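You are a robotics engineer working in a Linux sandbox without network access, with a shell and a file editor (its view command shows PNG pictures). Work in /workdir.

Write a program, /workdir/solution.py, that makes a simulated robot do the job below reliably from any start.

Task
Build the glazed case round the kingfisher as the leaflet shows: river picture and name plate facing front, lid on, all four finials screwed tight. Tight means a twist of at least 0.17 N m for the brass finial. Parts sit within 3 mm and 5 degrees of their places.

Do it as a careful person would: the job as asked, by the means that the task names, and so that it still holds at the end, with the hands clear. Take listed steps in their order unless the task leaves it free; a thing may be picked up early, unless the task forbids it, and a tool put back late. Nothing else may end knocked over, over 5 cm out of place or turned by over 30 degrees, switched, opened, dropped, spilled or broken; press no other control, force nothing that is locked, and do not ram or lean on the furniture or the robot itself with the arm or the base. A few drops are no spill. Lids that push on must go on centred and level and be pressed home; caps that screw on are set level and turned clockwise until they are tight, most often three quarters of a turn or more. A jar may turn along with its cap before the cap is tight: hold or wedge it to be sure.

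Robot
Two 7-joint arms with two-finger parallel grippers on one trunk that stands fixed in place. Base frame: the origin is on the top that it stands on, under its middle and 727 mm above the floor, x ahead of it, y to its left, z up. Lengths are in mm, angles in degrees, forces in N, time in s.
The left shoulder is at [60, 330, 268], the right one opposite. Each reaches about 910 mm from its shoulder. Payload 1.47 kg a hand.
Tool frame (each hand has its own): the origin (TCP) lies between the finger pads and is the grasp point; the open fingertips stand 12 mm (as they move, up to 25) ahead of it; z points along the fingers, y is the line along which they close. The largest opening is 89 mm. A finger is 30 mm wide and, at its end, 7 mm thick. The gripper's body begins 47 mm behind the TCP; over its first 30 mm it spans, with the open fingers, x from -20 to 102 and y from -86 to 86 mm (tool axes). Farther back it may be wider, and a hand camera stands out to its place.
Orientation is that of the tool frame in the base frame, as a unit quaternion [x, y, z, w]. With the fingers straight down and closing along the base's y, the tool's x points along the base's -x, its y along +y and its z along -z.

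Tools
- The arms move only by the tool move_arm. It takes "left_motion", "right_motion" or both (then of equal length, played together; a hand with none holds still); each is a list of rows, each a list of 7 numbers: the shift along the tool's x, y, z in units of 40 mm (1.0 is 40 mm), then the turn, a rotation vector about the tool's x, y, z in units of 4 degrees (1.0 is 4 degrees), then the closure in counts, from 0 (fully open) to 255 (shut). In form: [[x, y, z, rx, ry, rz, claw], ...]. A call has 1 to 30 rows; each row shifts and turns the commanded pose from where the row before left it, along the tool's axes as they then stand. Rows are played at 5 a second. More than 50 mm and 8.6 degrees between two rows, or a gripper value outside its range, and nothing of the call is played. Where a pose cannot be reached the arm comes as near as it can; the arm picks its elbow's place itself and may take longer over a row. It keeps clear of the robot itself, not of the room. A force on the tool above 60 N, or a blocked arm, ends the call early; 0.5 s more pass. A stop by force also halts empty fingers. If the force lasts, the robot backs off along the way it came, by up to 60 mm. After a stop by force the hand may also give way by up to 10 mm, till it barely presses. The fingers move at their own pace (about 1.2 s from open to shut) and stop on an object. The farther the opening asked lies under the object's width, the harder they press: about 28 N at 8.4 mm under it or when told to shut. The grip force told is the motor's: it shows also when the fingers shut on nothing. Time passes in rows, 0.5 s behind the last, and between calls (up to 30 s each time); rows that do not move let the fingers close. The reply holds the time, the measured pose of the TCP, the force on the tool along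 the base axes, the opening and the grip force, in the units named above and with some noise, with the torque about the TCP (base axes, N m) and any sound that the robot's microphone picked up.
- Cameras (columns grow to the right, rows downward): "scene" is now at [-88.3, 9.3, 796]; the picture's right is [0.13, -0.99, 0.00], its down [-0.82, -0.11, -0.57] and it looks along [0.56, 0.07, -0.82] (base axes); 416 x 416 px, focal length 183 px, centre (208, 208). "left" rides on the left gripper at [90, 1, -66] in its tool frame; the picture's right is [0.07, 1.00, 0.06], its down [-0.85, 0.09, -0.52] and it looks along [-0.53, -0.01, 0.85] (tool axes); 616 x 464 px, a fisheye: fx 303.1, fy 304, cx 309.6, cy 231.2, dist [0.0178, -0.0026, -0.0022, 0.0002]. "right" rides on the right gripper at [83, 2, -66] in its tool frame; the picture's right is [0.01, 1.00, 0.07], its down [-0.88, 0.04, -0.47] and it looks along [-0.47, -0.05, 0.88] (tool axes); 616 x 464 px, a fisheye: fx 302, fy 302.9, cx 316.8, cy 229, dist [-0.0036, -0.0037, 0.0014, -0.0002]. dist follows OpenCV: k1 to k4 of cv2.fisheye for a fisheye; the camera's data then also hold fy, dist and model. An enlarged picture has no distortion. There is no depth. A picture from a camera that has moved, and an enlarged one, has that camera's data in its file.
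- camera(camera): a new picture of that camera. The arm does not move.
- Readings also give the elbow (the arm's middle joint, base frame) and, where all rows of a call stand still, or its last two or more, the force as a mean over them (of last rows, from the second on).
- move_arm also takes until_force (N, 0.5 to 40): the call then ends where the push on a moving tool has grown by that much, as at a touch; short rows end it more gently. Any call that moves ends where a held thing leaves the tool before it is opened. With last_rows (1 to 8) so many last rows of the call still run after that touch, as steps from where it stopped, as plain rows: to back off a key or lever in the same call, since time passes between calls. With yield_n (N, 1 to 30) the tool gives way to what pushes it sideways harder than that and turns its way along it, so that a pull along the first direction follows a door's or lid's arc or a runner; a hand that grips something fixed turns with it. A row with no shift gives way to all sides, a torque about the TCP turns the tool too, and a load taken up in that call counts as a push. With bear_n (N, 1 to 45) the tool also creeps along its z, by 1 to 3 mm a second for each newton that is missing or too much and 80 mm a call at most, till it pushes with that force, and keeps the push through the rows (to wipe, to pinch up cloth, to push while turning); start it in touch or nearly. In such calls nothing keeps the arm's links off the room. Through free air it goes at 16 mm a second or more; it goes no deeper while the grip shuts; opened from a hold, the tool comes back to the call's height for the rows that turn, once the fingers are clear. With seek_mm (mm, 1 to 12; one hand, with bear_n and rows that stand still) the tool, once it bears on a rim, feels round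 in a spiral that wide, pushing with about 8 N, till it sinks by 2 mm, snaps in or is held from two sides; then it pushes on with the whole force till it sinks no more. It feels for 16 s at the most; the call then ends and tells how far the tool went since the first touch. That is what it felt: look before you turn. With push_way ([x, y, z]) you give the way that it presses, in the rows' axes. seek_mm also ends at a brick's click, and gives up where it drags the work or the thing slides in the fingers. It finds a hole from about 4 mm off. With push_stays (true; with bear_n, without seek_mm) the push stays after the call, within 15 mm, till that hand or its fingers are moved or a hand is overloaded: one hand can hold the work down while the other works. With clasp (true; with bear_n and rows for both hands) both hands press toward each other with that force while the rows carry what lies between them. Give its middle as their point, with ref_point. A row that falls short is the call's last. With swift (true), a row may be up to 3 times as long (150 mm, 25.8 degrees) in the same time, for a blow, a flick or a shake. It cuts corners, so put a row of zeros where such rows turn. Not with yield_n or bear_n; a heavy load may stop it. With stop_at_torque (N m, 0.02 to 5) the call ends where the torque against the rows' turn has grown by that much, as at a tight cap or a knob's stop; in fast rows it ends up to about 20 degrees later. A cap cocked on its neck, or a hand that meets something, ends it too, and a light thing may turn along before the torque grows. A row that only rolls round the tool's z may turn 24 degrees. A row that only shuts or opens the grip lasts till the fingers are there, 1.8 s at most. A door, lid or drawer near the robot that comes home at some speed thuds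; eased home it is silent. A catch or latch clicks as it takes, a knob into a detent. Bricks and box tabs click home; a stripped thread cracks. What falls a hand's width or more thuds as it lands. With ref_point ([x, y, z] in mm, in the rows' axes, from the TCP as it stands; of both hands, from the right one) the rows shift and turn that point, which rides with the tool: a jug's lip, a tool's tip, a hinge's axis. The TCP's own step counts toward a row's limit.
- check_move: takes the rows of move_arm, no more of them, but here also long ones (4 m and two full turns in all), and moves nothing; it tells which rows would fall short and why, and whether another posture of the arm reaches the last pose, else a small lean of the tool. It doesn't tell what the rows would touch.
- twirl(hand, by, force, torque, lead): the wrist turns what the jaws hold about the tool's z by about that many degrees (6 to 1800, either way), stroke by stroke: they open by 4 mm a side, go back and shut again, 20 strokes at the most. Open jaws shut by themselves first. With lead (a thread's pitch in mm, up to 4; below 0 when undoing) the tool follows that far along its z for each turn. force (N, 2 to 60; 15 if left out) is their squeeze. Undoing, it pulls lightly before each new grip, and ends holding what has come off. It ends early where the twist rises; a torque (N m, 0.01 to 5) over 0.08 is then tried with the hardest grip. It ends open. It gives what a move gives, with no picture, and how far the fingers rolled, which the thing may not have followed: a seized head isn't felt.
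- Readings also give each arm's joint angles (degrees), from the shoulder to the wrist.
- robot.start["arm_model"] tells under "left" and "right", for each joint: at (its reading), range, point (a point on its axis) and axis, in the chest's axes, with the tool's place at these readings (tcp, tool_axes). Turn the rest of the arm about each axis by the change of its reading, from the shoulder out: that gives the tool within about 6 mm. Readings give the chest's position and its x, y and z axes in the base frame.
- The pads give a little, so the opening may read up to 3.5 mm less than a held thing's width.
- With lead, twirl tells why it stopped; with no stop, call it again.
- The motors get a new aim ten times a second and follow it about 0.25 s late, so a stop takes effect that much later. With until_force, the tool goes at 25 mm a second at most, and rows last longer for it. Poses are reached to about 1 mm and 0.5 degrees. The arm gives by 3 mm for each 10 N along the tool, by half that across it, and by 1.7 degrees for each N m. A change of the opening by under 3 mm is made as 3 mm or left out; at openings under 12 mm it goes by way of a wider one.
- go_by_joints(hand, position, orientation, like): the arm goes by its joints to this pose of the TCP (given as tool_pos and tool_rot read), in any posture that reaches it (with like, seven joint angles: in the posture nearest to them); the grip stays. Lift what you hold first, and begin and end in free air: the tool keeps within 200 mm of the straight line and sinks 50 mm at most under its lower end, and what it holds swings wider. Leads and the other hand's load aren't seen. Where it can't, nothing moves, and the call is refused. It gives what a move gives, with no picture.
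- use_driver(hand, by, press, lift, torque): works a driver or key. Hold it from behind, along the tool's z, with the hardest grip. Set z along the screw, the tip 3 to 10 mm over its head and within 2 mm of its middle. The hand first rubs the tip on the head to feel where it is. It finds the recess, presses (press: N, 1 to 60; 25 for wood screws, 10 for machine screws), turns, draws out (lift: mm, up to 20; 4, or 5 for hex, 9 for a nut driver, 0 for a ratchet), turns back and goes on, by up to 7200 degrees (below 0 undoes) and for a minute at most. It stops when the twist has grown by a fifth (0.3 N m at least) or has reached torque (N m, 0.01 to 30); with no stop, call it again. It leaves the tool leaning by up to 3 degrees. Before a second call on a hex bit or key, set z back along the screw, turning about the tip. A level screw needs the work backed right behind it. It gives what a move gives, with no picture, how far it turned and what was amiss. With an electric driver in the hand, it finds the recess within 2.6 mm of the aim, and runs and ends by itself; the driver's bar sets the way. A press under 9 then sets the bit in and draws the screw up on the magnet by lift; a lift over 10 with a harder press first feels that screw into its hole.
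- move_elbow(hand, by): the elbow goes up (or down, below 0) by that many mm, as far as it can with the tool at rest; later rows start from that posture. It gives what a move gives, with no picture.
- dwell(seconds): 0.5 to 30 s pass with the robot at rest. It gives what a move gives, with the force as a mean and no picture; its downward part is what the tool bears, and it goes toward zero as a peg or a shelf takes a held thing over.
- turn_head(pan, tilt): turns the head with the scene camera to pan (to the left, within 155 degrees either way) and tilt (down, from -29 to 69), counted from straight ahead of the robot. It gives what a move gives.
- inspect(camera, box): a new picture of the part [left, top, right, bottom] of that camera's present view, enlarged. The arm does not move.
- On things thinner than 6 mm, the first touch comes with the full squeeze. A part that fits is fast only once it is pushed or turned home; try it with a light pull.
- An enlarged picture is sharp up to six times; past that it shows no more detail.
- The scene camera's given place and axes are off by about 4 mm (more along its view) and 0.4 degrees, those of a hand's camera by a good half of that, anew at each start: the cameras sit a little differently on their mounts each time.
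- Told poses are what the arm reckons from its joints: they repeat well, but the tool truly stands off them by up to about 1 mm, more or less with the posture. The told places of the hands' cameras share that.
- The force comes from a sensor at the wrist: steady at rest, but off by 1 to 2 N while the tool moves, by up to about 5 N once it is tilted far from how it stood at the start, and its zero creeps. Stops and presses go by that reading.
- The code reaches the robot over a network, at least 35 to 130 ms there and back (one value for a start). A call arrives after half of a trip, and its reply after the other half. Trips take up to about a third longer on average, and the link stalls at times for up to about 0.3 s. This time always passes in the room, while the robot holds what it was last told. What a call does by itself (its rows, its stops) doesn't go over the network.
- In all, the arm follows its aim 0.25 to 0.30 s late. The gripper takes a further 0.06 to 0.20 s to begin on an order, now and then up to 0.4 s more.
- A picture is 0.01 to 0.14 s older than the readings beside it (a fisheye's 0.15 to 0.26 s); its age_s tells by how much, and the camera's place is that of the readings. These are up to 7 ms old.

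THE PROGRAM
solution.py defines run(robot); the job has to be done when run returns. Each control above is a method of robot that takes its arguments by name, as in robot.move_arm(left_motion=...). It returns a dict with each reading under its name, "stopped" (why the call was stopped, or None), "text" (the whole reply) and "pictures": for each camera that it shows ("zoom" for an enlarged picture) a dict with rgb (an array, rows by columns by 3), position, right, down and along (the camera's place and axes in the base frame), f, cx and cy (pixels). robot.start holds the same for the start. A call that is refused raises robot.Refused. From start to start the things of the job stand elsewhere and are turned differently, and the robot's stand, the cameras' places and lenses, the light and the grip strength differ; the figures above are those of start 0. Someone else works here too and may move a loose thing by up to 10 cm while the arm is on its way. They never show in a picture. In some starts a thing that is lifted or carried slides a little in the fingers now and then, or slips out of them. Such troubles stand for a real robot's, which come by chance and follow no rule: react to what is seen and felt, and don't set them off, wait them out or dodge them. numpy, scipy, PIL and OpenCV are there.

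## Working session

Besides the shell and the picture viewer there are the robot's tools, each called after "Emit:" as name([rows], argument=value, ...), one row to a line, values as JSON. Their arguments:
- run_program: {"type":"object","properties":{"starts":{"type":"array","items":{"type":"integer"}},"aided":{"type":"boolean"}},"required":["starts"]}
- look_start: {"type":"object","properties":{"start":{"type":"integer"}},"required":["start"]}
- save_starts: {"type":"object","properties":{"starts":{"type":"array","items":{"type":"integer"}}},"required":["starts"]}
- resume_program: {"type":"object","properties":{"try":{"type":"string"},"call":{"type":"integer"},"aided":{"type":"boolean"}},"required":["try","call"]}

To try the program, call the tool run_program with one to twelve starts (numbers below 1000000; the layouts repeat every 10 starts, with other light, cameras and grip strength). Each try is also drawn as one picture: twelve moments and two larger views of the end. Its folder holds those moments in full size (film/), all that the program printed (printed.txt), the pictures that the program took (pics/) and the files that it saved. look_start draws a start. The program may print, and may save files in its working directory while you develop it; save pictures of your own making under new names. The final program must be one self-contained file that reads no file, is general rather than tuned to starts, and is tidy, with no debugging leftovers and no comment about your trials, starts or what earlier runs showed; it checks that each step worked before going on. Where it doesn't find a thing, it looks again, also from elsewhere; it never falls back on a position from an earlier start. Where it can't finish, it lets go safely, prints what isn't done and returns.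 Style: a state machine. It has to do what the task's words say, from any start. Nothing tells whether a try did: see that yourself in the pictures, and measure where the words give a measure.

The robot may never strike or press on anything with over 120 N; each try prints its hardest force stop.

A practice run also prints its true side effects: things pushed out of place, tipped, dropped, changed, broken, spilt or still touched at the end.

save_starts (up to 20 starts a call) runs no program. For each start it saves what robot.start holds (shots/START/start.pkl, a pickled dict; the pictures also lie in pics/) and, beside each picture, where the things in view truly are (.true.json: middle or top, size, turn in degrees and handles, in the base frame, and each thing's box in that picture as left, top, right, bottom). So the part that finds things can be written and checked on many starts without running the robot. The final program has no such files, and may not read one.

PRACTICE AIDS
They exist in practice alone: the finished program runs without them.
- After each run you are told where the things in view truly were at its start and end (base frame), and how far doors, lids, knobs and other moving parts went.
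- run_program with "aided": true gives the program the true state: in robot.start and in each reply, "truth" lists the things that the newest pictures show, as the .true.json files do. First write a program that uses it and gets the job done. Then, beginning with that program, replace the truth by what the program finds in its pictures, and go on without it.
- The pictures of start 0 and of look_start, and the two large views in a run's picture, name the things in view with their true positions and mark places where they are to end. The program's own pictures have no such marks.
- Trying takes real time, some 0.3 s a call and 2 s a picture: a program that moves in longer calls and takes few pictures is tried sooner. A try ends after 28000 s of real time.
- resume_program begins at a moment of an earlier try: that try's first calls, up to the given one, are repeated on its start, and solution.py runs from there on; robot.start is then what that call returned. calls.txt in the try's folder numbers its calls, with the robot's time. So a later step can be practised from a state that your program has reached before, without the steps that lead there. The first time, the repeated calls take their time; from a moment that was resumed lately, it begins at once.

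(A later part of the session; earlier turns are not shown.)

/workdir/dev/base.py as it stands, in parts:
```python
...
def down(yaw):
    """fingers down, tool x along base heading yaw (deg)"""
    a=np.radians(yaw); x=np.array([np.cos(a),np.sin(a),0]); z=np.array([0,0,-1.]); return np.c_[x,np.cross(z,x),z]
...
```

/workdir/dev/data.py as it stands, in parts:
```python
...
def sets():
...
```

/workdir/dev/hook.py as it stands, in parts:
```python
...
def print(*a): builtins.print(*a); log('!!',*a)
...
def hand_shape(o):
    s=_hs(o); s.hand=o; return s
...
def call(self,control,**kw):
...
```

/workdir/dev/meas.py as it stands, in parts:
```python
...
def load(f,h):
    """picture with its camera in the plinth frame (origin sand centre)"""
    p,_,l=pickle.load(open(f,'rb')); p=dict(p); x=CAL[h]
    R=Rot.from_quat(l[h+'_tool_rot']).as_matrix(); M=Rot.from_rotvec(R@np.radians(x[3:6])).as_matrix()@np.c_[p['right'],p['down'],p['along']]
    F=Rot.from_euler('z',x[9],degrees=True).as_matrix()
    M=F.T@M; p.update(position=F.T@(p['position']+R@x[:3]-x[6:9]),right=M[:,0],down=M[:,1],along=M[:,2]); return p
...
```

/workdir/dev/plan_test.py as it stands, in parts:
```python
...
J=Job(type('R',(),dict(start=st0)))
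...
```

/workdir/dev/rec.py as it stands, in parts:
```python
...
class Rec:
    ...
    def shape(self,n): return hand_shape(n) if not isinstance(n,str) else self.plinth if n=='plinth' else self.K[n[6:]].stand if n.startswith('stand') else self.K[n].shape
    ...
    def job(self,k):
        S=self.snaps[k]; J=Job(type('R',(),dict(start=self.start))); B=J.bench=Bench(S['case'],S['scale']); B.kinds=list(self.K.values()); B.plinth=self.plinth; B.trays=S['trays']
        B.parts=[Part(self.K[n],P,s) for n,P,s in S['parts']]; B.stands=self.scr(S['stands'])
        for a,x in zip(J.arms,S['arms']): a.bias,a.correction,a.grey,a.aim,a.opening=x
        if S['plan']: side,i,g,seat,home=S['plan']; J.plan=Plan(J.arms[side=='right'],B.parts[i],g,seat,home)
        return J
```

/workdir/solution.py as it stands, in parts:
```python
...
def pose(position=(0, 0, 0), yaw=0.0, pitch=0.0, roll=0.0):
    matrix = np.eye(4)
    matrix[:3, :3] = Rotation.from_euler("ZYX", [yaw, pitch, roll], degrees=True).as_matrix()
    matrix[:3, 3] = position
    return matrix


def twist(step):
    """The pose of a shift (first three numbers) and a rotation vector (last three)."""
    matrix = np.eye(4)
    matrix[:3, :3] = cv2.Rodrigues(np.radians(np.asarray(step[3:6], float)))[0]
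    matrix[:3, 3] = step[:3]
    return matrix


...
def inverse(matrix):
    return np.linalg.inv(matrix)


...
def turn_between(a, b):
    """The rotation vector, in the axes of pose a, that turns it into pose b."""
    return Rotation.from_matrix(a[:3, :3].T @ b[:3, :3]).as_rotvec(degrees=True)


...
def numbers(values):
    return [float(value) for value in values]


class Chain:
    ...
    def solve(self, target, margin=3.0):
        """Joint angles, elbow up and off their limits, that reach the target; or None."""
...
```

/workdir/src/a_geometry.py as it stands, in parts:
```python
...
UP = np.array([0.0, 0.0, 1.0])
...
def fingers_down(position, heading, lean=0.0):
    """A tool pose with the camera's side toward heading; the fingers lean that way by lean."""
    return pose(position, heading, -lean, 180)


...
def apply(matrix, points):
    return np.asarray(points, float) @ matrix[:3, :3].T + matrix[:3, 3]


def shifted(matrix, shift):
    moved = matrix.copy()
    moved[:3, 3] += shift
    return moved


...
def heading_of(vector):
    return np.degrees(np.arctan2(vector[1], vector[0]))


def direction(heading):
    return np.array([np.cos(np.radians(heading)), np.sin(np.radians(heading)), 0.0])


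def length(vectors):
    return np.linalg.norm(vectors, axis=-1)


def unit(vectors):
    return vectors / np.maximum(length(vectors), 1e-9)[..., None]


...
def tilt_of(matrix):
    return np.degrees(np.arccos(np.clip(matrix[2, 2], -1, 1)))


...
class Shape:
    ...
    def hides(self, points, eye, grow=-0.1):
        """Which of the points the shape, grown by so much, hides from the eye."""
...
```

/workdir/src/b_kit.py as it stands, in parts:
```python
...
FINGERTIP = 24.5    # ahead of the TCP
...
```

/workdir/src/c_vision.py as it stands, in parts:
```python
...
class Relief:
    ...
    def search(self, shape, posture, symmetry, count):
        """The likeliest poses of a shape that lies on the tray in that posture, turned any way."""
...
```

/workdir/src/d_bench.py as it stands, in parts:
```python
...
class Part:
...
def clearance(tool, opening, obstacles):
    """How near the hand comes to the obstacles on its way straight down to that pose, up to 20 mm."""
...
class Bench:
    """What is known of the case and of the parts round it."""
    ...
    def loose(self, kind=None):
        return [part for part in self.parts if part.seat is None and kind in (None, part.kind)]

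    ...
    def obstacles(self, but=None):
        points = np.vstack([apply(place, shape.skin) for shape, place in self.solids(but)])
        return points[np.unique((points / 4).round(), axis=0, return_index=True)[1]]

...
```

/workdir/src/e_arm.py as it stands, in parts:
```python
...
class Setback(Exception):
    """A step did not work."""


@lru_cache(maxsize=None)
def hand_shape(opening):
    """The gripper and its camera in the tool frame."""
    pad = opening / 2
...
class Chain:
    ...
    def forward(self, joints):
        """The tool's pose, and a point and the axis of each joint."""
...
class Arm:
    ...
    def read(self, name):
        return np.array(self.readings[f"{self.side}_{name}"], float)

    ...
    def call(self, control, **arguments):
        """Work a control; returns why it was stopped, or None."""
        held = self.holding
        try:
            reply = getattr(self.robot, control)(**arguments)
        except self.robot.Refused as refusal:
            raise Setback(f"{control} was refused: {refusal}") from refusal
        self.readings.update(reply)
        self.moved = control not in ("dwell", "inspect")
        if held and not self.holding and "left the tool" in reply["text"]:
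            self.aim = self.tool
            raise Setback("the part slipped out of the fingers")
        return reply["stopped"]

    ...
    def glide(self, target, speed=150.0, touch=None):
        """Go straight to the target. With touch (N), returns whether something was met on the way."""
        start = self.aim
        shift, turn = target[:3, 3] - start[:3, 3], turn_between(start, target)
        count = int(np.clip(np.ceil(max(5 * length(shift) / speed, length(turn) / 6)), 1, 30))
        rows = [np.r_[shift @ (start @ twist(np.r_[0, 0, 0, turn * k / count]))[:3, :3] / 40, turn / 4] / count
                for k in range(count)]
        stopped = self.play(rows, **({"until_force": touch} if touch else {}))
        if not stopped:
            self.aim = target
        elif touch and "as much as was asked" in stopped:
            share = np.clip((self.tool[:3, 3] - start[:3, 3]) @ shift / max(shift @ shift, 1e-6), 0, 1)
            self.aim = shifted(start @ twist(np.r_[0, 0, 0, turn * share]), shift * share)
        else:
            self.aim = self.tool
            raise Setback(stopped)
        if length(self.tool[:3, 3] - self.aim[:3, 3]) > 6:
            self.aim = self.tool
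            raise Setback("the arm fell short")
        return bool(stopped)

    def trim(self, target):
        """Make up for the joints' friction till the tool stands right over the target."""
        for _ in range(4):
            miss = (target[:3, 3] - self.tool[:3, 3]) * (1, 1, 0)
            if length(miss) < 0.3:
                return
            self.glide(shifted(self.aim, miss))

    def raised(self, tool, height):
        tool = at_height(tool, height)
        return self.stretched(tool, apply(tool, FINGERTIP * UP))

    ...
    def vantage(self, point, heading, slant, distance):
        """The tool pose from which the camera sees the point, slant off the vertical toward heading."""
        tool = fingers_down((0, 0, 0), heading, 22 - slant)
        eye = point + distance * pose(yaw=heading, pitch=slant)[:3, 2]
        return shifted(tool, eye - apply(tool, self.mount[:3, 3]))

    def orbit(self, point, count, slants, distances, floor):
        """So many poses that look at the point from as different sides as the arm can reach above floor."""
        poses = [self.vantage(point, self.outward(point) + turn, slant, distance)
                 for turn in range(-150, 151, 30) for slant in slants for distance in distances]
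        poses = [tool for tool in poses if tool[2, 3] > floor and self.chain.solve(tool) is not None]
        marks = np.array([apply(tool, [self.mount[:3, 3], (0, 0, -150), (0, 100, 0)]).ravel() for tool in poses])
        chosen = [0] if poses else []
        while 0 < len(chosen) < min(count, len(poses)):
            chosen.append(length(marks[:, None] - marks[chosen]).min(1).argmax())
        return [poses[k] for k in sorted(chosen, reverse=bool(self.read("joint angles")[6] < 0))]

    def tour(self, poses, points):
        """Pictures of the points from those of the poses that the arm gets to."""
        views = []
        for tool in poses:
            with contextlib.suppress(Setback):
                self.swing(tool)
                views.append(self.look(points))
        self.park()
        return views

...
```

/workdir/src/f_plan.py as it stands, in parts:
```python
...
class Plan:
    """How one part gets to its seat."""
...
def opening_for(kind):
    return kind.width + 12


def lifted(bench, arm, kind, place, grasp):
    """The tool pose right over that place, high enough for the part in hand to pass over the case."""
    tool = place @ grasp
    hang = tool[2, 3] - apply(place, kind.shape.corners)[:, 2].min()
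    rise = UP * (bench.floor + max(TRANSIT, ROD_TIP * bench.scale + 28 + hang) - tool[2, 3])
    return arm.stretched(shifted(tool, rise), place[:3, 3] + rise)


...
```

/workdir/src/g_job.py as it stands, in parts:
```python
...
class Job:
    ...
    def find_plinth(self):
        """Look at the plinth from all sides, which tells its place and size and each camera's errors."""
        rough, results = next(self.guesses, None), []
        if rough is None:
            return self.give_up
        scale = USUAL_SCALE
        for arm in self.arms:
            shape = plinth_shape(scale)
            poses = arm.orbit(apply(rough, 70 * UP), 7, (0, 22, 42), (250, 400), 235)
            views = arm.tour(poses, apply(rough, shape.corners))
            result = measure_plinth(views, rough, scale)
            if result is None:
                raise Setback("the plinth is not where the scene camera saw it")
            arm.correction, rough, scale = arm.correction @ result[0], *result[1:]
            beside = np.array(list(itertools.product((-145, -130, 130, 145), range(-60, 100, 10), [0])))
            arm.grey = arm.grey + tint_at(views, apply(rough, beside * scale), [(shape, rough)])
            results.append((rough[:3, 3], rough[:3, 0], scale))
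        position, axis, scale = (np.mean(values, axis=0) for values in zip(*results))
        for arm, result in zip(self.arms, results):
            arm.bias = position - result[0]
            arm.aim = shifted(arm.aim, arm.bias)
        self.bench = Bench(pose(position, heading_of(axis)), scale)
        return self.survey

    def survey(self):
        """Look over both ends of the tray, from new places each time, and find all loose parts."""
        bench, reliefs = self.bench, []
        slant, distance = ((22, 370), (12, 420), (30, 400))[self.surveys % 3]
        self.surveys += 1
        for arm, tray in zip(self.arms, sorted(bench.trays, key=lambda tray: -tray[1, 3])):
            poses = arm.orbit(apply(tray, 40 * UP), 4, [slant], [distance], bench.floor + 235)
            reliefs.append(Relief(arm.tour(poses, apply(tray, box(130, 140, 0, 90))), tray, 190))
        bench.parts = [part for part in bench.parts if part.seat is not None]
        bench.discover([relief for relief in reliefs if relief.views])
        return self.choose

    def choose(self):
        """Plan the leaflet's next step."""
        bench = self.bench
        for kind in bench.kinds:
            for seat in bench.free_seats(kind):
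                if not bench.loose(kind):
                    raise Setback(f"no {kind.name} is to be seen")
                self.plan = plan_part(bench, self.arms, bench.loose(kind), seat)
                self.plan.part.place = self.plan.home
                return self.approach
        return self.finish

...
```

```bash
cd /workdir && cat dev/plan_test.py; cat > dev/t.py <<'E'
exec(open('dev/rec.py').read())
R=Rec('012_start32'); J=R.job(0); a=J.arms[0]
A=np.array([5,38,0,59,25,75,92.]);B=np.array([40,19,0,84,-23,84,-72.])
for t in np.linspace(0,1,7): print(a.chain.forward(A+(B-A)*t)[0][:3,3])
import json
for s in range(10):
    f=glob.glob(f'shots/{s}/pics/*scene*.true.json')
    if f:
        T=json.load(open(f[0])); T=T['things'] if isinstance(T,dict) else T
        print(s,[(t['centre'],t.get('turn',t.get('yaw'))) for t in T if 'plinth' in t['name']])
E
python dev/t.py; grep -n -B3 -A3 refused runs/012_start32/log.txt | head -20 | cut -c1-400
```

```text
exec(open('dev/data.py').read())
st0=pickle.load(open(glob.glob('shots/*/start.pkl')[0],'rb'))
J=Job(type('R',(),dict(start=st0)))
for st,rec,s,P0,K,V,ALL in sets():
    B=Bench(P0,s); KK={k.name:k for k in B.kinds}
    for k,P in ALL:
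        if k.name in KK:
            B.parts.append(Part(KK[k.name],P))
            if k.stand: B.stands.append((KK[k.name].stand,pose((*P[:2,3],B.floor),heading_of(P0[:,0]))))
    o=[];t0=time.time()
    for k in B.kinds:
        for seat in k.seats:
            if not B.loose(k): continue
            try: p=plan_part(B,J.arms,B.loose(k),seat)
            except Setback as e: o.append('FAIL '+k.name); continue
            a=p.arm; T=lifted(B,a,k,B.case@p.seat,p.grasp); J.readings.update({a.side+'_tool_pos':T[:3,3],a.side+'_tool_rot':Rotation.from_matrix(T[:3,:3]).as_quat(),a.side+'_joint angles':a.chain.solve(T),a.side+'_width':k.width}); p.part.place=T@inverse(p.grasp)
            w=plan_watch(a.other,p.part,at_height(p.part.place,225)[:3,3])
            o.append('%s %s%.0f %.0f/%.0f%s'%(k.name[:3],p.arm.side[0],180-tilt_of(p.grasp),*[clearance(P@p.grasp,opening_for(k),B.obstacles(p.part)) for P in(p.home,B.case@p.seat)],' NOWATCH' if w is None else ''))
            p.part.seat=p.seat; p.part.place=B.case@p.seat
    print(st,'%.0fs'%(time.time()-t0),', '.join(o))
[732.65 178.24 288.19]
[697.11 141.8  278.74]
[661.26 113.03 272.96]
[626.55  90.88 271.11]
[594.06  74.02 273.39]
[564.4   60.96 279.87]
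[537.76  50.14 290.5 ]
0 [([525.0, 31.0, 88.0], 58.0)]
1 [([451.0, -5.0, 92.0], 37.0)]
2 [([535.0, -4.0, 88.0], 54.0)]
3 [([456.0, 20.0, 88.0], 39.0)]
5 [([436.0, 48.0, 91.0], 46.0)]
6 [([442.0, -10.0, 89.0], 39.0)]
7 [([445.0, 30.0, 90.0], 44.0)]
8 [([466.0, 7.0, 87.0], 48.0)]
9 [([538.0, 124.0, 87.0], 76.0)]
99-    #161 l move P [264.8 -62.6  86.4] F [ 0.4 -0.3 -0.8] w 14.0  
100-CARRY reed tuft #161 t 246 real 334
101-    #162 l move P [263.9 -60.3 289.7] F [ 0.5 -0.6 -0.3] w 14.0  
102:!! carry: go_by_joints was refused: it found no way there; nothing moved
103-RECOVER reed tuft #163 t 248 real 337
104-    #164 l move P [263.9 -60.6 309.4] F [ 0.9  0.  -0.5] w 14.0  
105-CARRY reed tuft #164 t 250 real 339
106:!! carry: go_by_joints was refused: it found no way there; nothing moved
107-RECOVER reed tuft #165 t 250 real 339
108-    #166 l move P [264.  -59.9 330. ] F [ 0.4 -0.4 -0.7] w 14.0  
109-CARRY reed tuft #166 t 252 real 342
110:!! carry: go_by_joints was refused: it found no way there; nothing moved
111-RECOVER reed tuft #167 t 252 real 343
112-    #168 l move P [263.7 -59.8 348.8] F [ 0.5 -0.1 -0.5] w 14.0  
113-CARRY reed tuft #168 t 253 real 344
114:!! carry: go_by_joints was refused: it found no way there; nothing moved
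115-RECOVER reed tuft #169 t 253 real 345
116-    #170 l move P [262.1 -58.6 369.4] F [ 0.6 -0.2 -0.4] w 14.0  
117-CARRY reed tuft #170 t 255 real 347
118:!! carry: go_by_joints was refused: it found no way there; nothing moved
```

```bash
cd /workdir && cat > dev/t.py <<'E'
exec(open('dev/rec.py').read())
R=Rec('012_start32'); k=[i for i,s in enumerate(R.snaps) if s['state']=='recover'][0]; J=R.job(k); p=J.plan
T=lifted(J.bench,p.arm,p.part.kind,J.bench.case@p.seat,p.grasp)
print('T=np.array(%s)'%T.round(5).tolist())
E
cat src/[a-e]*.py > solution.py && python dev/t.py >> solution.py && cat >> solution.py <<'E'
def run(robot):
    s=robot.start
    for k in s:
        if 'joint' in k or 'tool_pos' in k: print(k,s[k])
    A=pose(s['left_tool_pos']);A[:3,:3]=Rotation.from_quat(s['left_tool_rot']).as_matrix()
    print(T[:3,3],turn_between(A,T))
    print(robot.check_move(left_motion=[numbers([*(inverse(A)@T)[:3,3]/40,*turn_between(A,T)/4,255])])['text'])
    like=[40,19,0,84,-23,84,-72]
    M=A@twist(np.r_[0,0,0,turn_between(A,T)/2]);M[:3,3]=(A+T)[:3,3]/2
    def go(n,P,**k):
        try: r=robot.go_by_joints(hand='left',position=numbers(P[:3,3]),orientation=numbers(Rotation.from_matrix(P[:3,:3]).as_quat()),**k); print(n,'ok',r['left_joint angles'],r['time']); return 1
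        except robot.Refused as e: print(n,e)
    go('direct',T,like=like)
    go('middle',M,like=[22,28,0,72,1,80,10])
    go('then',T,like=like)
    go('back',A,like=s['left_joint angles'])
E
```

```text
(no output)
```

Emit:
resume_program(try="012_start32", call=162)

```text
start 32: the program ran to its end; ended at 250 s after 5 calls; force stops 0; side effects: halcyon reeds is still touched; picture: runs/016_start32/film.png
truly, at the start (base frame, mm): case plinth middle [535.0, -4.0, 88.0], turned 54.0 degrees; grooved pillar middle [451.0, -179.0, 64.0], turned -118.0 degrees; grooved pillar middle [418.0, -217.0, 64.0], turned 58.0 degrees; grooved pillar middle [422.0, -136.0, 64.0], turned 148.0 degrees; grooved pillar middle [386.0, -184.0, 64.0], turned 119.0 degrees; painted backdrop middle [343.0, -106.0, 66.0], turned 54.0 degrees; narrow pane middle [257.0, -222.0, 66.0], turned 54.0 degrees; narrow pane middle [317.0, -266.0, 66.0], turned 54.0 degrees; wide pane middle [264.0, -94.0, 66.0], turned 54.0 degrees; kingfisher middle [684.0, 100.0, 63.0], turned 54.0 degrees; reed tuft middle [736.0, 171.0, 53.0], turned 17.0 degrees; kingfisher name plate middle [385.0, -311.0, 19.0], turned -126.0 degrees; case lid middle [581.0, 275.0, 24.0], turned 54.0 degrees; brass finial middle [628.0, 126.0, 14.0], turned -109.0 degrees; brass finial middle [659.0, 172.0, 14.0], turned -97.0 degrees; brass finial middle [704.0, 205.0, 14.0], turned -153.0 degrees
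truly, at the end (base frame, mm): case plinth middle [535.0, -4.0, 88.0], turned 54.0 degrees; grooved pillar middle [451.0, -179.0, 64.0], turned -118.0 degrees; grooved pillar middle [418.0, -217.0, 64.0], turned 58.0 degrees; grooved pillar middle [422.0, -136.0, 64.0], turned 148.0 degrees; grooved pillar middle [386.0, -184.0, 64.0], turned 119.0 degrees; painted backdrop middle [343.0, -106.0, 66.0], turned 54.0 degrees; narrow pane middle [257.0, -222.0, 66.0], turned 54.0 degrees; narrow pane middle [317.0, -266.0, 66.0], turned 54.0 degrees; wide pane middle [264.0, -94.0, 66.0], turned 54.0 degrees; kingfisher middle [684.0, 100.0, 63.0], turned 54.0 degrees; reed tuft middle [735.0, 172.0, 281.0], turned 18.0 degrees; river pebble middle [514.0, -38.0, 42.0], turned -158.0 degrees; kingfisher name plate middle [587.0, -42.0, 42.0], turned 54.0 degrees; case lid middle [581.0, 275.0, 24.0], turned 54.0 degrees; brass finial middle [628.0, 126.0, 14.0], turned -109.0 degrees; brass finial middle [659.0, 172.0, 14.0], turned -97.0 degrees
left_tool_pos [734.0, 176.9, 291.1]
left_joint angles [5.6, 39.0, -1.4, 57.0, 26.4, 76.4, 92.5]
right_tool_pos [389.9, -460.1, 378.3]
right_joint angles [-20.8, -23.1, -0.7, 114.9, -0.1, 88.0, 0.2]
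left joints allow a turn about the tool's z of [290.0, -90.0]
[540.46684  48.69748 291.89635] [ -61.42592185    7.49022726 -136.77021565]
left hand would fall short: row 1 (row 1: joint 7 at its end (1 is at the shoulder); short by 81.0 mm and 52.0 degrees; another posture of the arm reaches the last pose)
direct it found no way there; nothing moved
middle it found no way there; nothing moved
then it found no way there; nothing moved
back ok [5.6, 39.0, -1.4, 57.1, 26.4, 76.3, 92.5] 249.6
```

```bash
cd /workdir && cat >> dev/t.py <<'E'
A=np.array([5.6, 39.0, -1.4, 57.0, 26.4, 76.4, 92.5]);B=p.arm.chain.solve(T)
print('W=%s'%[(t,(A+(B-A)*t).tolist(),p.arm.chain.forward(A+(B-A)*t)[0].tolist()) for t in (1,.9,.8,.7,.6,.5,.4,.3,.2,.1)])
E
cat src/[a-e]*.py > solution.py && python dev/t.py >> solution.py && cat >> solution.py <<'E'
def run(robot):
    def go(n,P,**k):
        try: r=robot.go_by_joints(hand='left',position=numbers(P[:3,3]),orientation=numbers(Rotation.from_matrix(P[:3,:3]).as_quat()),**k); print(n,'ok',r['left_joint angles'],r['time']); return 1
        except robot.Refused as e: print(n,e)
    for _ in range(3):
        for t,j,P in W:
            if go(t,np.array(P),like=j): break
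        if t==1: break
E
```

```text
(no output)
```

Emit:
resume_program(try="012_start32", call=162)

```text
start 32: the program ran to its end; ended at 254 s after 7 calls; force stops 0; side effects: halcyon reeds is still touched; picture: runs/017_start32/film.png
truly, at the start (base frame, mm): case plinth middle [535.0, -4.0, 88.0], turned 54.0 degrees; grooved pillar middle [451.0, -179.0, 64.0], turned -118.0 degrees; grooved pillar middle [418.0, -217.0, 64.0], turned 58.0 degrees; grooved pillar middle [422.0, -136.0, 64.0], turned 148.0 degrees; grooved pillar middle [386.0, -184.0, 64.0], turned 119.0 degrees; painted backdrop middle [343.0, -106.0, 66.0], turned 54.0 degrees; narrow pane middle [257.0, -222.0, 66.0], turned 54.0 degrees; narrow pane middle [317.0, -266.0, 66.0], turned 54.0 degrees; wide pane middle [264.0, -94.0, 66.0], turned 54.0 degrees; kingfisher middle [684.0, 100.0, 63.0], turned 54.0 degrees; reed tuft middle [736.0, 171.0, 53.0], turned 17.0 degrees; kingfisher name plate middle [385.0, -311.0, 19.0], turned -126.0 degrees; case lid middle [581.0, 275.0, 24.0], turned 54.0 degrees; brass finial middle [628.0, 126.0, 14.0], turned -109.0 degrees; brass finial middle [659.0, 172.0, 14.0], turned -97.0 degrees; brass finial middle [704.0, 205.0, 14.0], turned -153.0 degrees
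truly, at the end (base frame, mm): case plinth middle [535.0, -4.0, 88.0], turned 54.0 degrees; grooved pillar middle [451.0, -179.0, 64.0], turned -118.0 degrees; grooved pillar middle [418.0, -217.0, 64.0], turned 58.0 degrees; grooved pillar middle [422.0, -136.0, 64.0], turned 148.0 degrees; grooved pillar middle [386.0, -184.0, 64.0], turned 119.0 degrees; painted backdrop middle [343.0, -106.0, 66.0], turned 54.0 degrees; narrow pane middle [257.0, -222.0, 66.0], turned 54.0 degrees; narrow pane middle [317.0, -266.0, 66.0], turned 54.0 degrees; wide pane middle [264.0, -94.0, 66.0], turned 54.0 degrees; kingfisher middle [684.0, 100.0, 63.0], turned 54.0 degrees; reed tuft middle [542.0, 53.0, 283.0], turned 168.0 degrees; river pebble middle [514.0, -38.0, 42.0], turned -158.0 degrees; kingfisher name plate middle [587.0, -42.0, 42.0], turned 54.0 degrees; case lid middle [581.0, 275.0, 24.0], turned 54.0 degrees; brass finial middle [628.0, 126.0, 14.0], turned -109.0 degrees; brass finial middle [659.0, 172.0, 14.0], turned -97.0 degrees
1 it found no way there; nothing moved
0.9 it found no way there; nothing moved
0.8 it found no way there; nothing moved
0.7 it found no way there; nothing moved
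0.6 it found no way there; nothing moved
0.5 ok [22.4, 28.9, 0.1, 70.7, 1.0, 79.9, 10.2] 251.3
1 ok [38.9, 19.3, 1.5, 83.5, -23.7, 84.0, -72.2] 253.8
```

```bash
cd /workdir && cat > dev/ed.py <<'E'
import glob
def sub(old,new,n=1):
    hits=[f for f in sorted(glob.glob('/workdir/src/*.py'))+['/workdir/dev/hook.py'] if old in open(f).read()]
    assert len(hits)==1,(hits,old)
    s=open(hits[0]).read(); assert s.count(old)==n,(s.count(old),old)
    open(hits[0],'w').write(s.replace(old,new))
def method(name,new,indent=4):
    """replace a def (to the next line of the same or lower indent)"""
    import re
    pat=re.compile(r'^%sdef %s\(.*?\n(?=\n+ {0,%d}\S|\n*\Z)'%(' '*indent,name,indent),re.S|re.M)
    hits=[f for f in sorted(glob.glob('/workdir/src/*.py')) if pat.search(open(f).read())]
    assert len(hits)==1,(hits,name)
    s=open(hits[0]).read(); assert len(pat.findall(s))==1,name
    open(hits[0],'w').write(pat.sub(lambda m:new.lstrip('\n'),s))
E
cat > dev/t.py <<'E'
exec(open('dev/ed.py').read())
sub('''    """A step did not work."""
''','''    """A step did not work."""


class Blocked(Setback):
    """An arm cannot go the way that was planned."""
''')
sub('raise Setback(f"{control} was refused','raise Blocked(f"{control} was refused')
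sub('raise Setback("the arm fell short")','raise Blocked("the arm fell short")')
method('trim','''
    def trim(self, target):
        """Make up for the joints' friction till the tool stands right over the target."""
        for _ in range(4):
            miss = (target[:3, 3] - self.tool[:3, 3]) * (1, 1, 0)
            if length(miss) < 0.3 or length((self.aim - target)[:2, 3]) > 2:
                return
            self.glide(shifted(self.aim, miss))
''')
method('swing','''
    def swing(self, target, load=(FINGERTIP * UP,), splits=2):
        """Go through free air by the joints, elbow up; in stages where the load (tool frame) would dip."""
        joints = self.chain.solve(target)
        if joints is None:
            raise Blocked("a pose is out of reach")
        halfway = self.chain.forward((self.read("joint angles") + joints) / 2)[0]
        first, middle, last = (apply(tool, load)[:, 2].min() for tool in (self.aim, halfway, target))
        dip = max(min(first, last) - middle, 0)
        halfway = self.raised(halfway, halfway[2, 3] + dip)
        can_split = splits and self.chain.solve(halfway) is not None
        if dip < 8 or not can_split:
            with contextlib.suppress(*([Blocked] if can_split else [])):
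                return self.turn_joints(target, joints)
        self.swing(halfway, load, splits - 1)
        return self.swing(target, load, splits - 1)

    def turn_joints(self, target, joints):
        stopped = self.call("go_by_joints", hand=self.side, position=numbers(target[:3, 3] - self.bias),
                            orientation=numbers(Rotation.from_matrix(target[:3, :3]).as_quat()), like=numbers(joints))
        self.aim = self.tool if stopped else target
        if stopped:
            raise Setback(stopped)
''')
sub('''            poses = arm.orbit(apply(rough, 70 * UP), 7, (0, 22, 42), (250, 400), 235)
''','''            poses = [tool for count, distance in ((3, 265), (4, 420))
                     for tool in arm.orbit(apply(rough, 70 * UP), count, (0, 22, 42), distance, 230)]
''')
sub('4, [slant], [distance], bench.floor + 235)','4, [slant], distance, bench.floor + 235)')
sub('def orbit(self, point, count, slants, distances, floor)','def orbit(self, point, count, slants, distance, floor)')
sub(' for slant in slants for distance in distances]',' for slant in slants]')
sub('''        return [poses[k] for k in sorted(chosen, reverse=bool(self.read("joint angles")[6] < 0))]
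''','''        return [poses[k] for k in chosen]
''')
sub('''        views = []
        for tool in poses:
''','''        views, backward = [], bool(self.read("joint angles")[6] > 0)
        for tool in sorted(poses, key=lambda tool: self.chain.solve(tool)[6], reverse=backward):
''')
method('plan_part','''
def crowding(arm, tools):
    """How much nearer than the robot allows the hand comes to the arms' columns in those poses."""
    points = np.vstack([apply(tool, hand_shape(30).corners) for tool in tools])
    points = points[points[:, 2] < 420, :2]
    return sum(radius - length(points - column.chain.shoulder[:2]).min(initial=radius)
               for column, radius in ((arm, 85), (arm.other, 135)))


def strain(arm, way):
    """The cost of a way up from a place, which grows toward the arm's limits; None beyond them."""
    joints = [arm.chain.solve(tool) for tool in way]
    if any(angles is None or abs(angles[6]) > 160 for angles in joints):
        return None
    bend = max(68 - joints[1][3], 0) / 4 + max(joints[0][3] - 160, 0) / 2
    return abs(joints[0][6]) / 100 + bend + crowding(arm, way) / 2


def plan_part(bench, arms, parts, seat, blocked):
    """Choose the part, arm and grasp that leave the most room; shun the (arm, tool pose) that were blocked."""
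    kind, plans = parts[0].kind, []
    turns = [pose(yaw=yaw) for yaw in range(0, 360, kind.symmetry)]

    def best_turns(place, grasp, obstacles, stroke):
        """For each arm that reaches there: the cost and the best of the part's like poses."""
        options = collections.defaultdict(list)
        for turned in (place @ turn for turn in turns):
            tool = turned @ grasp
            room = clearance(tool, opening_for(kind), obstacles)
            for arm in arms if room > 0 else ():
                cost = strain(arm, (tool, shifted(tool, stroke * UP), lifted(bench, arm, kind, turned, grasp)))
                if cost is not None:
                    cost += 8 * sum(arm is who and length(apply(inverse(where) @ tool, arm.mount[:3, 3])
                                                          - arm.mount[:3, 3]) < 40 for who, where in blocked)
                    options[arm].append((cost + 60 / (room + 1), turned))
        return {arm: min(found, key=lambda option: option[0]) for arm, found in options.items()}

    clouds = {part: bench.obstacles(but=part) for part in parts}
    for grasp in kind.grasps:
        puts = best_turns(bench.case @ seat, grasp, clouds[parts[0]], kind.entry + 20)
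        for part in parts if puts else ():
            for arm, (cost, place) in best_turns(part.place, grasp, clouds[part], 60).items():
                if arm in puts:
                    across = arm.sign * (place[1, 3] - bench.case[1, 3]) < 0
                    cost += puts[arm][0] + (180 - tilt_of(grasp)) / 8 + length(grasp[:2, 3]) / 12 + 2 * across
                    plans.append((cost, Plan(arm, part, grasp, inverse(bench.case) @ puts[arm][1], place)))
    if not plans:
        raise Setback(f"no hand can take the {kind.name} to its place")
    return min(plans, key=lambda plan: plan[0])[1]
''',0)
method('plan_watch','''
def plan_watch(arm, part, point, seated):
    """Where an arm best sees the part in the other hand and the point under it, clear of that hand's way down."""
    worker, options = arm.other, []
    postures = (worker.read("joint angles"), worker.chain.solve(seated))
    bones = np.vstack([worker.bones(joints) for joints in postures if joints is not None])
    back = inverse(worker.tool)
    skin = apply(back @ part.place, part.kind.shape.skin[::3])
    for heading, distance in itertools.product(range(40, 171, 10), (340, 400)):
        tool = arm.vantage(point, arm.sign * heading, 76, distance)
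        joints = arm.chain.solve(tool, margin=10)
        if joints is not None and length(arm.bones(joints)[:, None] - bones).min() > 190:
            eye = apply(back @ tool, arm.mount[:3, 3])
            shown = 1 - hand_shape(round(worker.width)).hides(skin, eye).mean()
            options.append((np.sqrt(shown) * (0.5 + min(abs(unit(eye)[1]), 0.8)) - distance / 4000, tool))
    return max(options, key=lambda option: option[0], default=(0, None))[1]
''',0)
sub('plan_part(bench, self.arms, bench.loose(kind), seat)','plan_part(bench, self.arms, bench.loose(kind), seat, self.blocked)')
E
python dev/t.py
python - <<'E'
s=open('/workdir/dev/plan_test.py').read()
s=s.replace("B.loose(k),seat)","B.loose(k),seat,[])").replace("225)[:3,3])","225)[:3,3],B.case@p.seat@p.grasp)")
s=s.replace("' NOWATCH' if w is None else ''","' j%.0f,%.0f'%(a.chain.solve(p.home@p.grasp)[3],a.chain.solve(shifted(B.case@p.seat@p.grasp,UP*(k.entry+20)))[3])+(' NOWATCH' if w is None else '')+(' CROWD%.0f'%crowding(a,[p.home@p.grasp]) if crowding(a,[p.home@p.grasp]) else '')")
open('/workdir/dev/plan_test.py','w').write(s)
E
cat > dev/t2.py <<'E'
exec(open('dev/rec.py').read())
R=Rec('012_start31'); J=R.job(0); a=J.arms[1]
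for z,rs in((50,(220,189,189,189,174,169)),(150,(170,139,134,125,130,136)),(290,(90,100,99,100,94,98))):
    for rel,r in zip((0,45,90,135,180,-90),rs):
        T=fingers_down(np.array([60,-330,z])+direction(60)*r,240+rel); j=a.chain.solve(T,-20)
        print(z,rel,None if j is None else j.round()[[1,3,5]],round(crowding(a,[T])),end=' | ')
    print()
E
python dev/t2.py; python dev/plan_test.py
```

```text
50 0 [-30. 178.  32.] 0 | 50 45 None 0 | 50 90 None 0 | 50 135 None 0 | 50 180 None 0 | 50 -90 None 0 | 
150 0 [-70. 176.  74.] 18 | 150 45 [-84. 179.  84.] 9 | 150 90 [-86. 180.  86.] 18 | 150 135 [-90. 180.  90.] 23 | 150 180 [-88. 180.  88.] 8 | 150 -90 [-85. 179.  86.] 16 | 
290 0 [-84. 155. 109.] 65 | 290 45 [-81. 155. 107.] 47 | 290 90 [-82. 155. 107.] 51 | 290 135 [-81. 155. 107.] 47 | 290 180 [-83. 155. 108.] 40 | 290 -90 [-82. 155. 107.] 52 | 
20 42s nam r0 18/7 j155,90, peb l12 16/17 j77,106, ree l24 20/12 j76,107, kin l0 20/20 j82,107, pil r12 11/13 j139,72, pil l0 16/13 j80,69, pil r0 11/14 j146,90, pil r0 20/13 j140,99, bac r0 20/17 j156,82, wid r0 19/17 j147,70, nar l0 20/20 j104,88 CROWD0, nar l0 20/20 j86,88, lid l0 20/20 j124,98, fin l0 20/15 j101,110, fin l0 20/15 j109,84
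21 33s nam l0 6/5 j91,100 CROWD27, peb l12 13/19 j69,115, ree l24 20/13 j82,120, kin l0 20/20 j82,115, pil r0 17/14 j156,68, pil l0 20/14 j112,75, pil r0 18/14 j162,113, pil r0 20/14 j154,111, bac r0 20/18 j151,96, wid r0 18/18 j152,98, nar l0 20/20 j129,92, nar r24 20/14 j162,112, lid l0 20/20 j116,107, fin l0 13/15 j99,113, fin l12 18/15 j88,70
26 30s nam l0 13/7 j89,101 CROWD62, peb l12 16/17 j78,116, ree l24 20/12 j71,120, kin l0 20/20 j87,117, pil r0 20/13 j154,75, pil l0 20/13 j96,79, pil r0 9/13 j157,115, pil r12 20/13 j155,102, bac r0 15/17 j155,100, wid r0 20/16 j155,101, nar l12 20/17 j131,79, nar r24 20/13 j163,116, lid l0 20/20 j121,109, fin l0 16/15 j98,116, fin l12 13/15 j95,74
29 41s nam r0 17/7 j129,48, peb l12 20/17 j94,115, ree l24 20/12 j76,113 NOWATCH, kin l0 20/20 j100,115, pil l0 18/13 j84,108, pil l0 20/13 j95,84, pil r12 20/14 j125,78, pil r0 20/13 j118,82, bac r12 20/16 j156,79, wid l0 20/17 j121,85, nar l0 20/20 j97,100, nar r0 20/20 j144,76, lid l0 20/20 j140,107, fin l0 20/15 j119,120, fin l12 12/15 j112,80
22 43s nam r0 17/7 j158,94, peb l12 16/17 j63,98, ree l24 19/12 j71,101, kin l0 20/20 j70,99, pil l0 13/13 j96,90, pil r12 15/13 j144,64, pil r0 14/13 j146,94, pil r0 20/14 j149,102, bac r0 18/17 j149,85, wid r0 20/17 j157,75, nar l0 20/20 j81,79, nar l0 20/20 j101,80, lid l0 20/20 j116,91, fin l0 18/15 j89,103, fin l12 14/15 j79,68
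23 36s nam l0 10/7 j95,103 CROWD51, peb l12 13/19 j72,118, ree l24 20/13 j70,123, kin l0 20/20 j86,118, pil l0 20/14 j106,104, pil l0 20/14 j102,79, pil r0 12/14 j158,109, pil r0 20/14 j150,108, bac r0 17/18 j149,92, wid r0 20/18 j149,93, nar l0 20/20 j131,95, nar l12 20/18 j121,89, lid l0 20/20 j118,110, fin l0 20/15 j98,116, fin l12 17/15 j107,75
25 32s nam l0 9/5 j95,112, peb l12 20/17 j79,126, ree l24 20/12 j76,128, kin l0 20/20 j101,126, pil r12 16/13 j157,84, pil r12 17/13 j159,83, pil r0 16/14 j157,108, pil r0 20/13 j159,108, bac r0 17/16 j149,92, wid r0 20/16 j150,92, nar l0 20/20 j116,106, nar l0 20/20 j129,110, lid l0 20/20 j131,118, fin l0 12/15 j120,125, fin l0 20/15 j118,104
27 35s nam l0 11/4 j91,107 CROWD0, peb l12 16/17 j85,121, ree l24 20/12 j72,125, kin l0 20/20 j95,122, pil r0 15/13 j160,65, pil r0 20/13 j152,65, pil r12 13/13 j159,121, pil r0 20/13 j156,109, bac r0 15/16 j151,94, wid r0 20/16 j152,94, nar l0 20/20 j127,101, nar l0 20/20 j113,106 CROWD4, lid l0 20/20 j127,114, fin l0 20/15 j115,121, fin l0 20/15 j107,100
28 35s nam l0 17/7 j76,99, peb l12 20/17 j71,114, ree l24 20/12 j74,117, kin l0 20/19 j90,115, pil r0 20/13 j146,68, pil r0 20/13 j149,64, pil r0 20/13 j160,108, pil r0 20/13 j162,111, bac r0 18/16 j154,96, wid r0 20/16 j157,93, nar l12 20/17 j109,79, nar l12 20/17 j124,82, lid l0 20/20 j126,107, fin l0 20/15 j107,116, fin l12 13/15 j99,74
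```

```bash
cd /workdir && cat > dev/t2.py <<'E'
exec(open('dev/data.py').read())
st0=pickle.load(open(glob.glob('shots/*/start.pkl')[0],'rb'))
J=Job(type('R',(),dict(start=st0)))
for st,rec,s,P0,K,V,ALL in sets():
    if st%10 not in(1,3,6): continue
    B=Bench(P0,s); KK={k.name:k for k in B.kinds}
    for k,P in ALL:
        if k.name in KK:
            B.parts.append(Part(KK[k.name],P))
            if k.stand: B.stands.append((KK[k.name].stand,pose((*P[:2,3],B.floor),heading_of(P0[:,0]))))
    k=B.kinds[0]; part=B.loose(k)[0]; ob=B.obstacles(part); print(st,part.place[:3,3])
    for g in k.grasps:
        T=part.place@g; U=B.case@k.seats[0]@g; r=[clearance(X,opening_for(k),ob) for X in(T,U)]
        if min(r)<=0: continue
        o=[]
        for a in J.arms:
            j=[a.chain.solve(X,-10) for X in(T,shifted(U,30*UP))]
            o.append('-' if any(x is None for x in j) else '%s J4 %.0f J7 %.0f / %.0f %.0f crowd %.0f'%(a.side[0],j[0][3],j[0][6],j[1][3],j[1][6],crowding(a,[T,shifted(T,60*UP)])))
        print('  spin %.0f lean %.0f x %.0f room %.0f %.0f'%(heading_of(g[:,0]),np.degrees(np.arcsin(g[2,0])),g[0,3],*r),' | '.join(o))
E
python dev/t2.py
```

```text
21 [ 214.  -263.     7.1]
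  spin 0 lean 0 x 0 room 19 7 l J4 91 J7 -70 / 100 79 crowd 72 | -
  spin 0 lean 0 x 12 room 19 7 l J4 90 J7 -69 / 99 78 crowd 83 | -
  spin 0 lean 0 x -12 room 19 7 l J4 93 J7 -71 / 100 80 crowd 61 | -
  spin 180 lean 0 x -0 room 6 5 l J4 91 J7 110 / 100 -101 crowd 27 | -
  spin 180 lean 0 x 12 room 18 5 l J4 90 J7 111 / 99 -102 crowd 38 | -
  spin 0 lean 12 x 1 room 18 0 l J4 96 J7 -84 / 102 93 crowd 61 | r J4 178 J7 173 / 130 -7 crowd 11
  spin 0 lean 12 x 12 room 19 7 l J4 95 J7 -83 / 101 92 crowd 72 | r J4 180 J7 172 / 127 -7 crowd 22
  spin 180 lean 12 x -12 room 6 5 l J4 86 J7 121 / 97 -112 crowd 47 | -
  spin -0 lean -12 x -1 room 18 7 l J4 85 J7 -59 / 96 67 crowd 98 | -
  spin -0 lean -12 x 11 room 18 6 l J4 83 J7 -58 / 95 66 crowd 108 | -
  spin -0 lean -12 x -12 room 18 7 l J4 86 J7 -59 / 97 68 crowd 88 | -
26 [ 223.   -270.      6.51]
  spin 0 lean 0 x 0 room 13 7 l J4 89 J7 -66 / 101 82 crowd 62 | -
  spin 0 lean 0 x 11 room 17 7 l J4 87 J7 -65 / 101 81 crowd 71 | -
  spin 0 lean 0 x -11 room 3 7 l J4 90 J7 -67 / 101 83 crowd 53 | -
  spin 0 lean 12 x 12 room 7 7 l J4 93 J7 -79 / 102 94 crowd 62 | r J4 180 J7 167 / 129 -9 crowd 12
  spin -0 lean -12 x -1 room 17 7 l J4 81 J7 -56 / 98 69 crowd 84 | -
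  spin -0 lean -12 x 10 room 17 5 l J4 79 J7 -55 / 97 68 crowd 90 | -
  spin -0 lean -12 x -12 room 17 7 l J4 82 J7 -57 / 99 70 crowd 76 | -
23 [ 230.  -248.     4.1]
  spin 0 lean 0 x 0 room 10 7 l J4 95 J7 -67 / 103 79 crowd 51 | -
  spin 0 lean 0 x 12 room 19 7 l J4 93 J7 -66 / 103 77 crowd 61 | -
  spin 0 lean 0 x -12 room 0 7 l J4 96 J7 -68 / 104 80 crowd 40 | r J4 183 J7 167 / 116 -5 crowd 0
  spin 0 lean 12 x 12 room 4 7 l J4 98 J7 -82 / 105 92 crowd 51 | r J4 177 J7 171 / 123 -7 crowd 1
  spin -0 lean -12 x -1 room 19 7 l J4 88 J7 -56 / 99 66 crowd 77 | -
  spin -0 lean -12 x 11 room 19 6 l J4 86 J7 -56 / 98 65 crowd 86 | -
  spin -0 lean -12 x -12 room 15 7 l J4 89 J7 -57 / 100 67 crowd 66 | -
```

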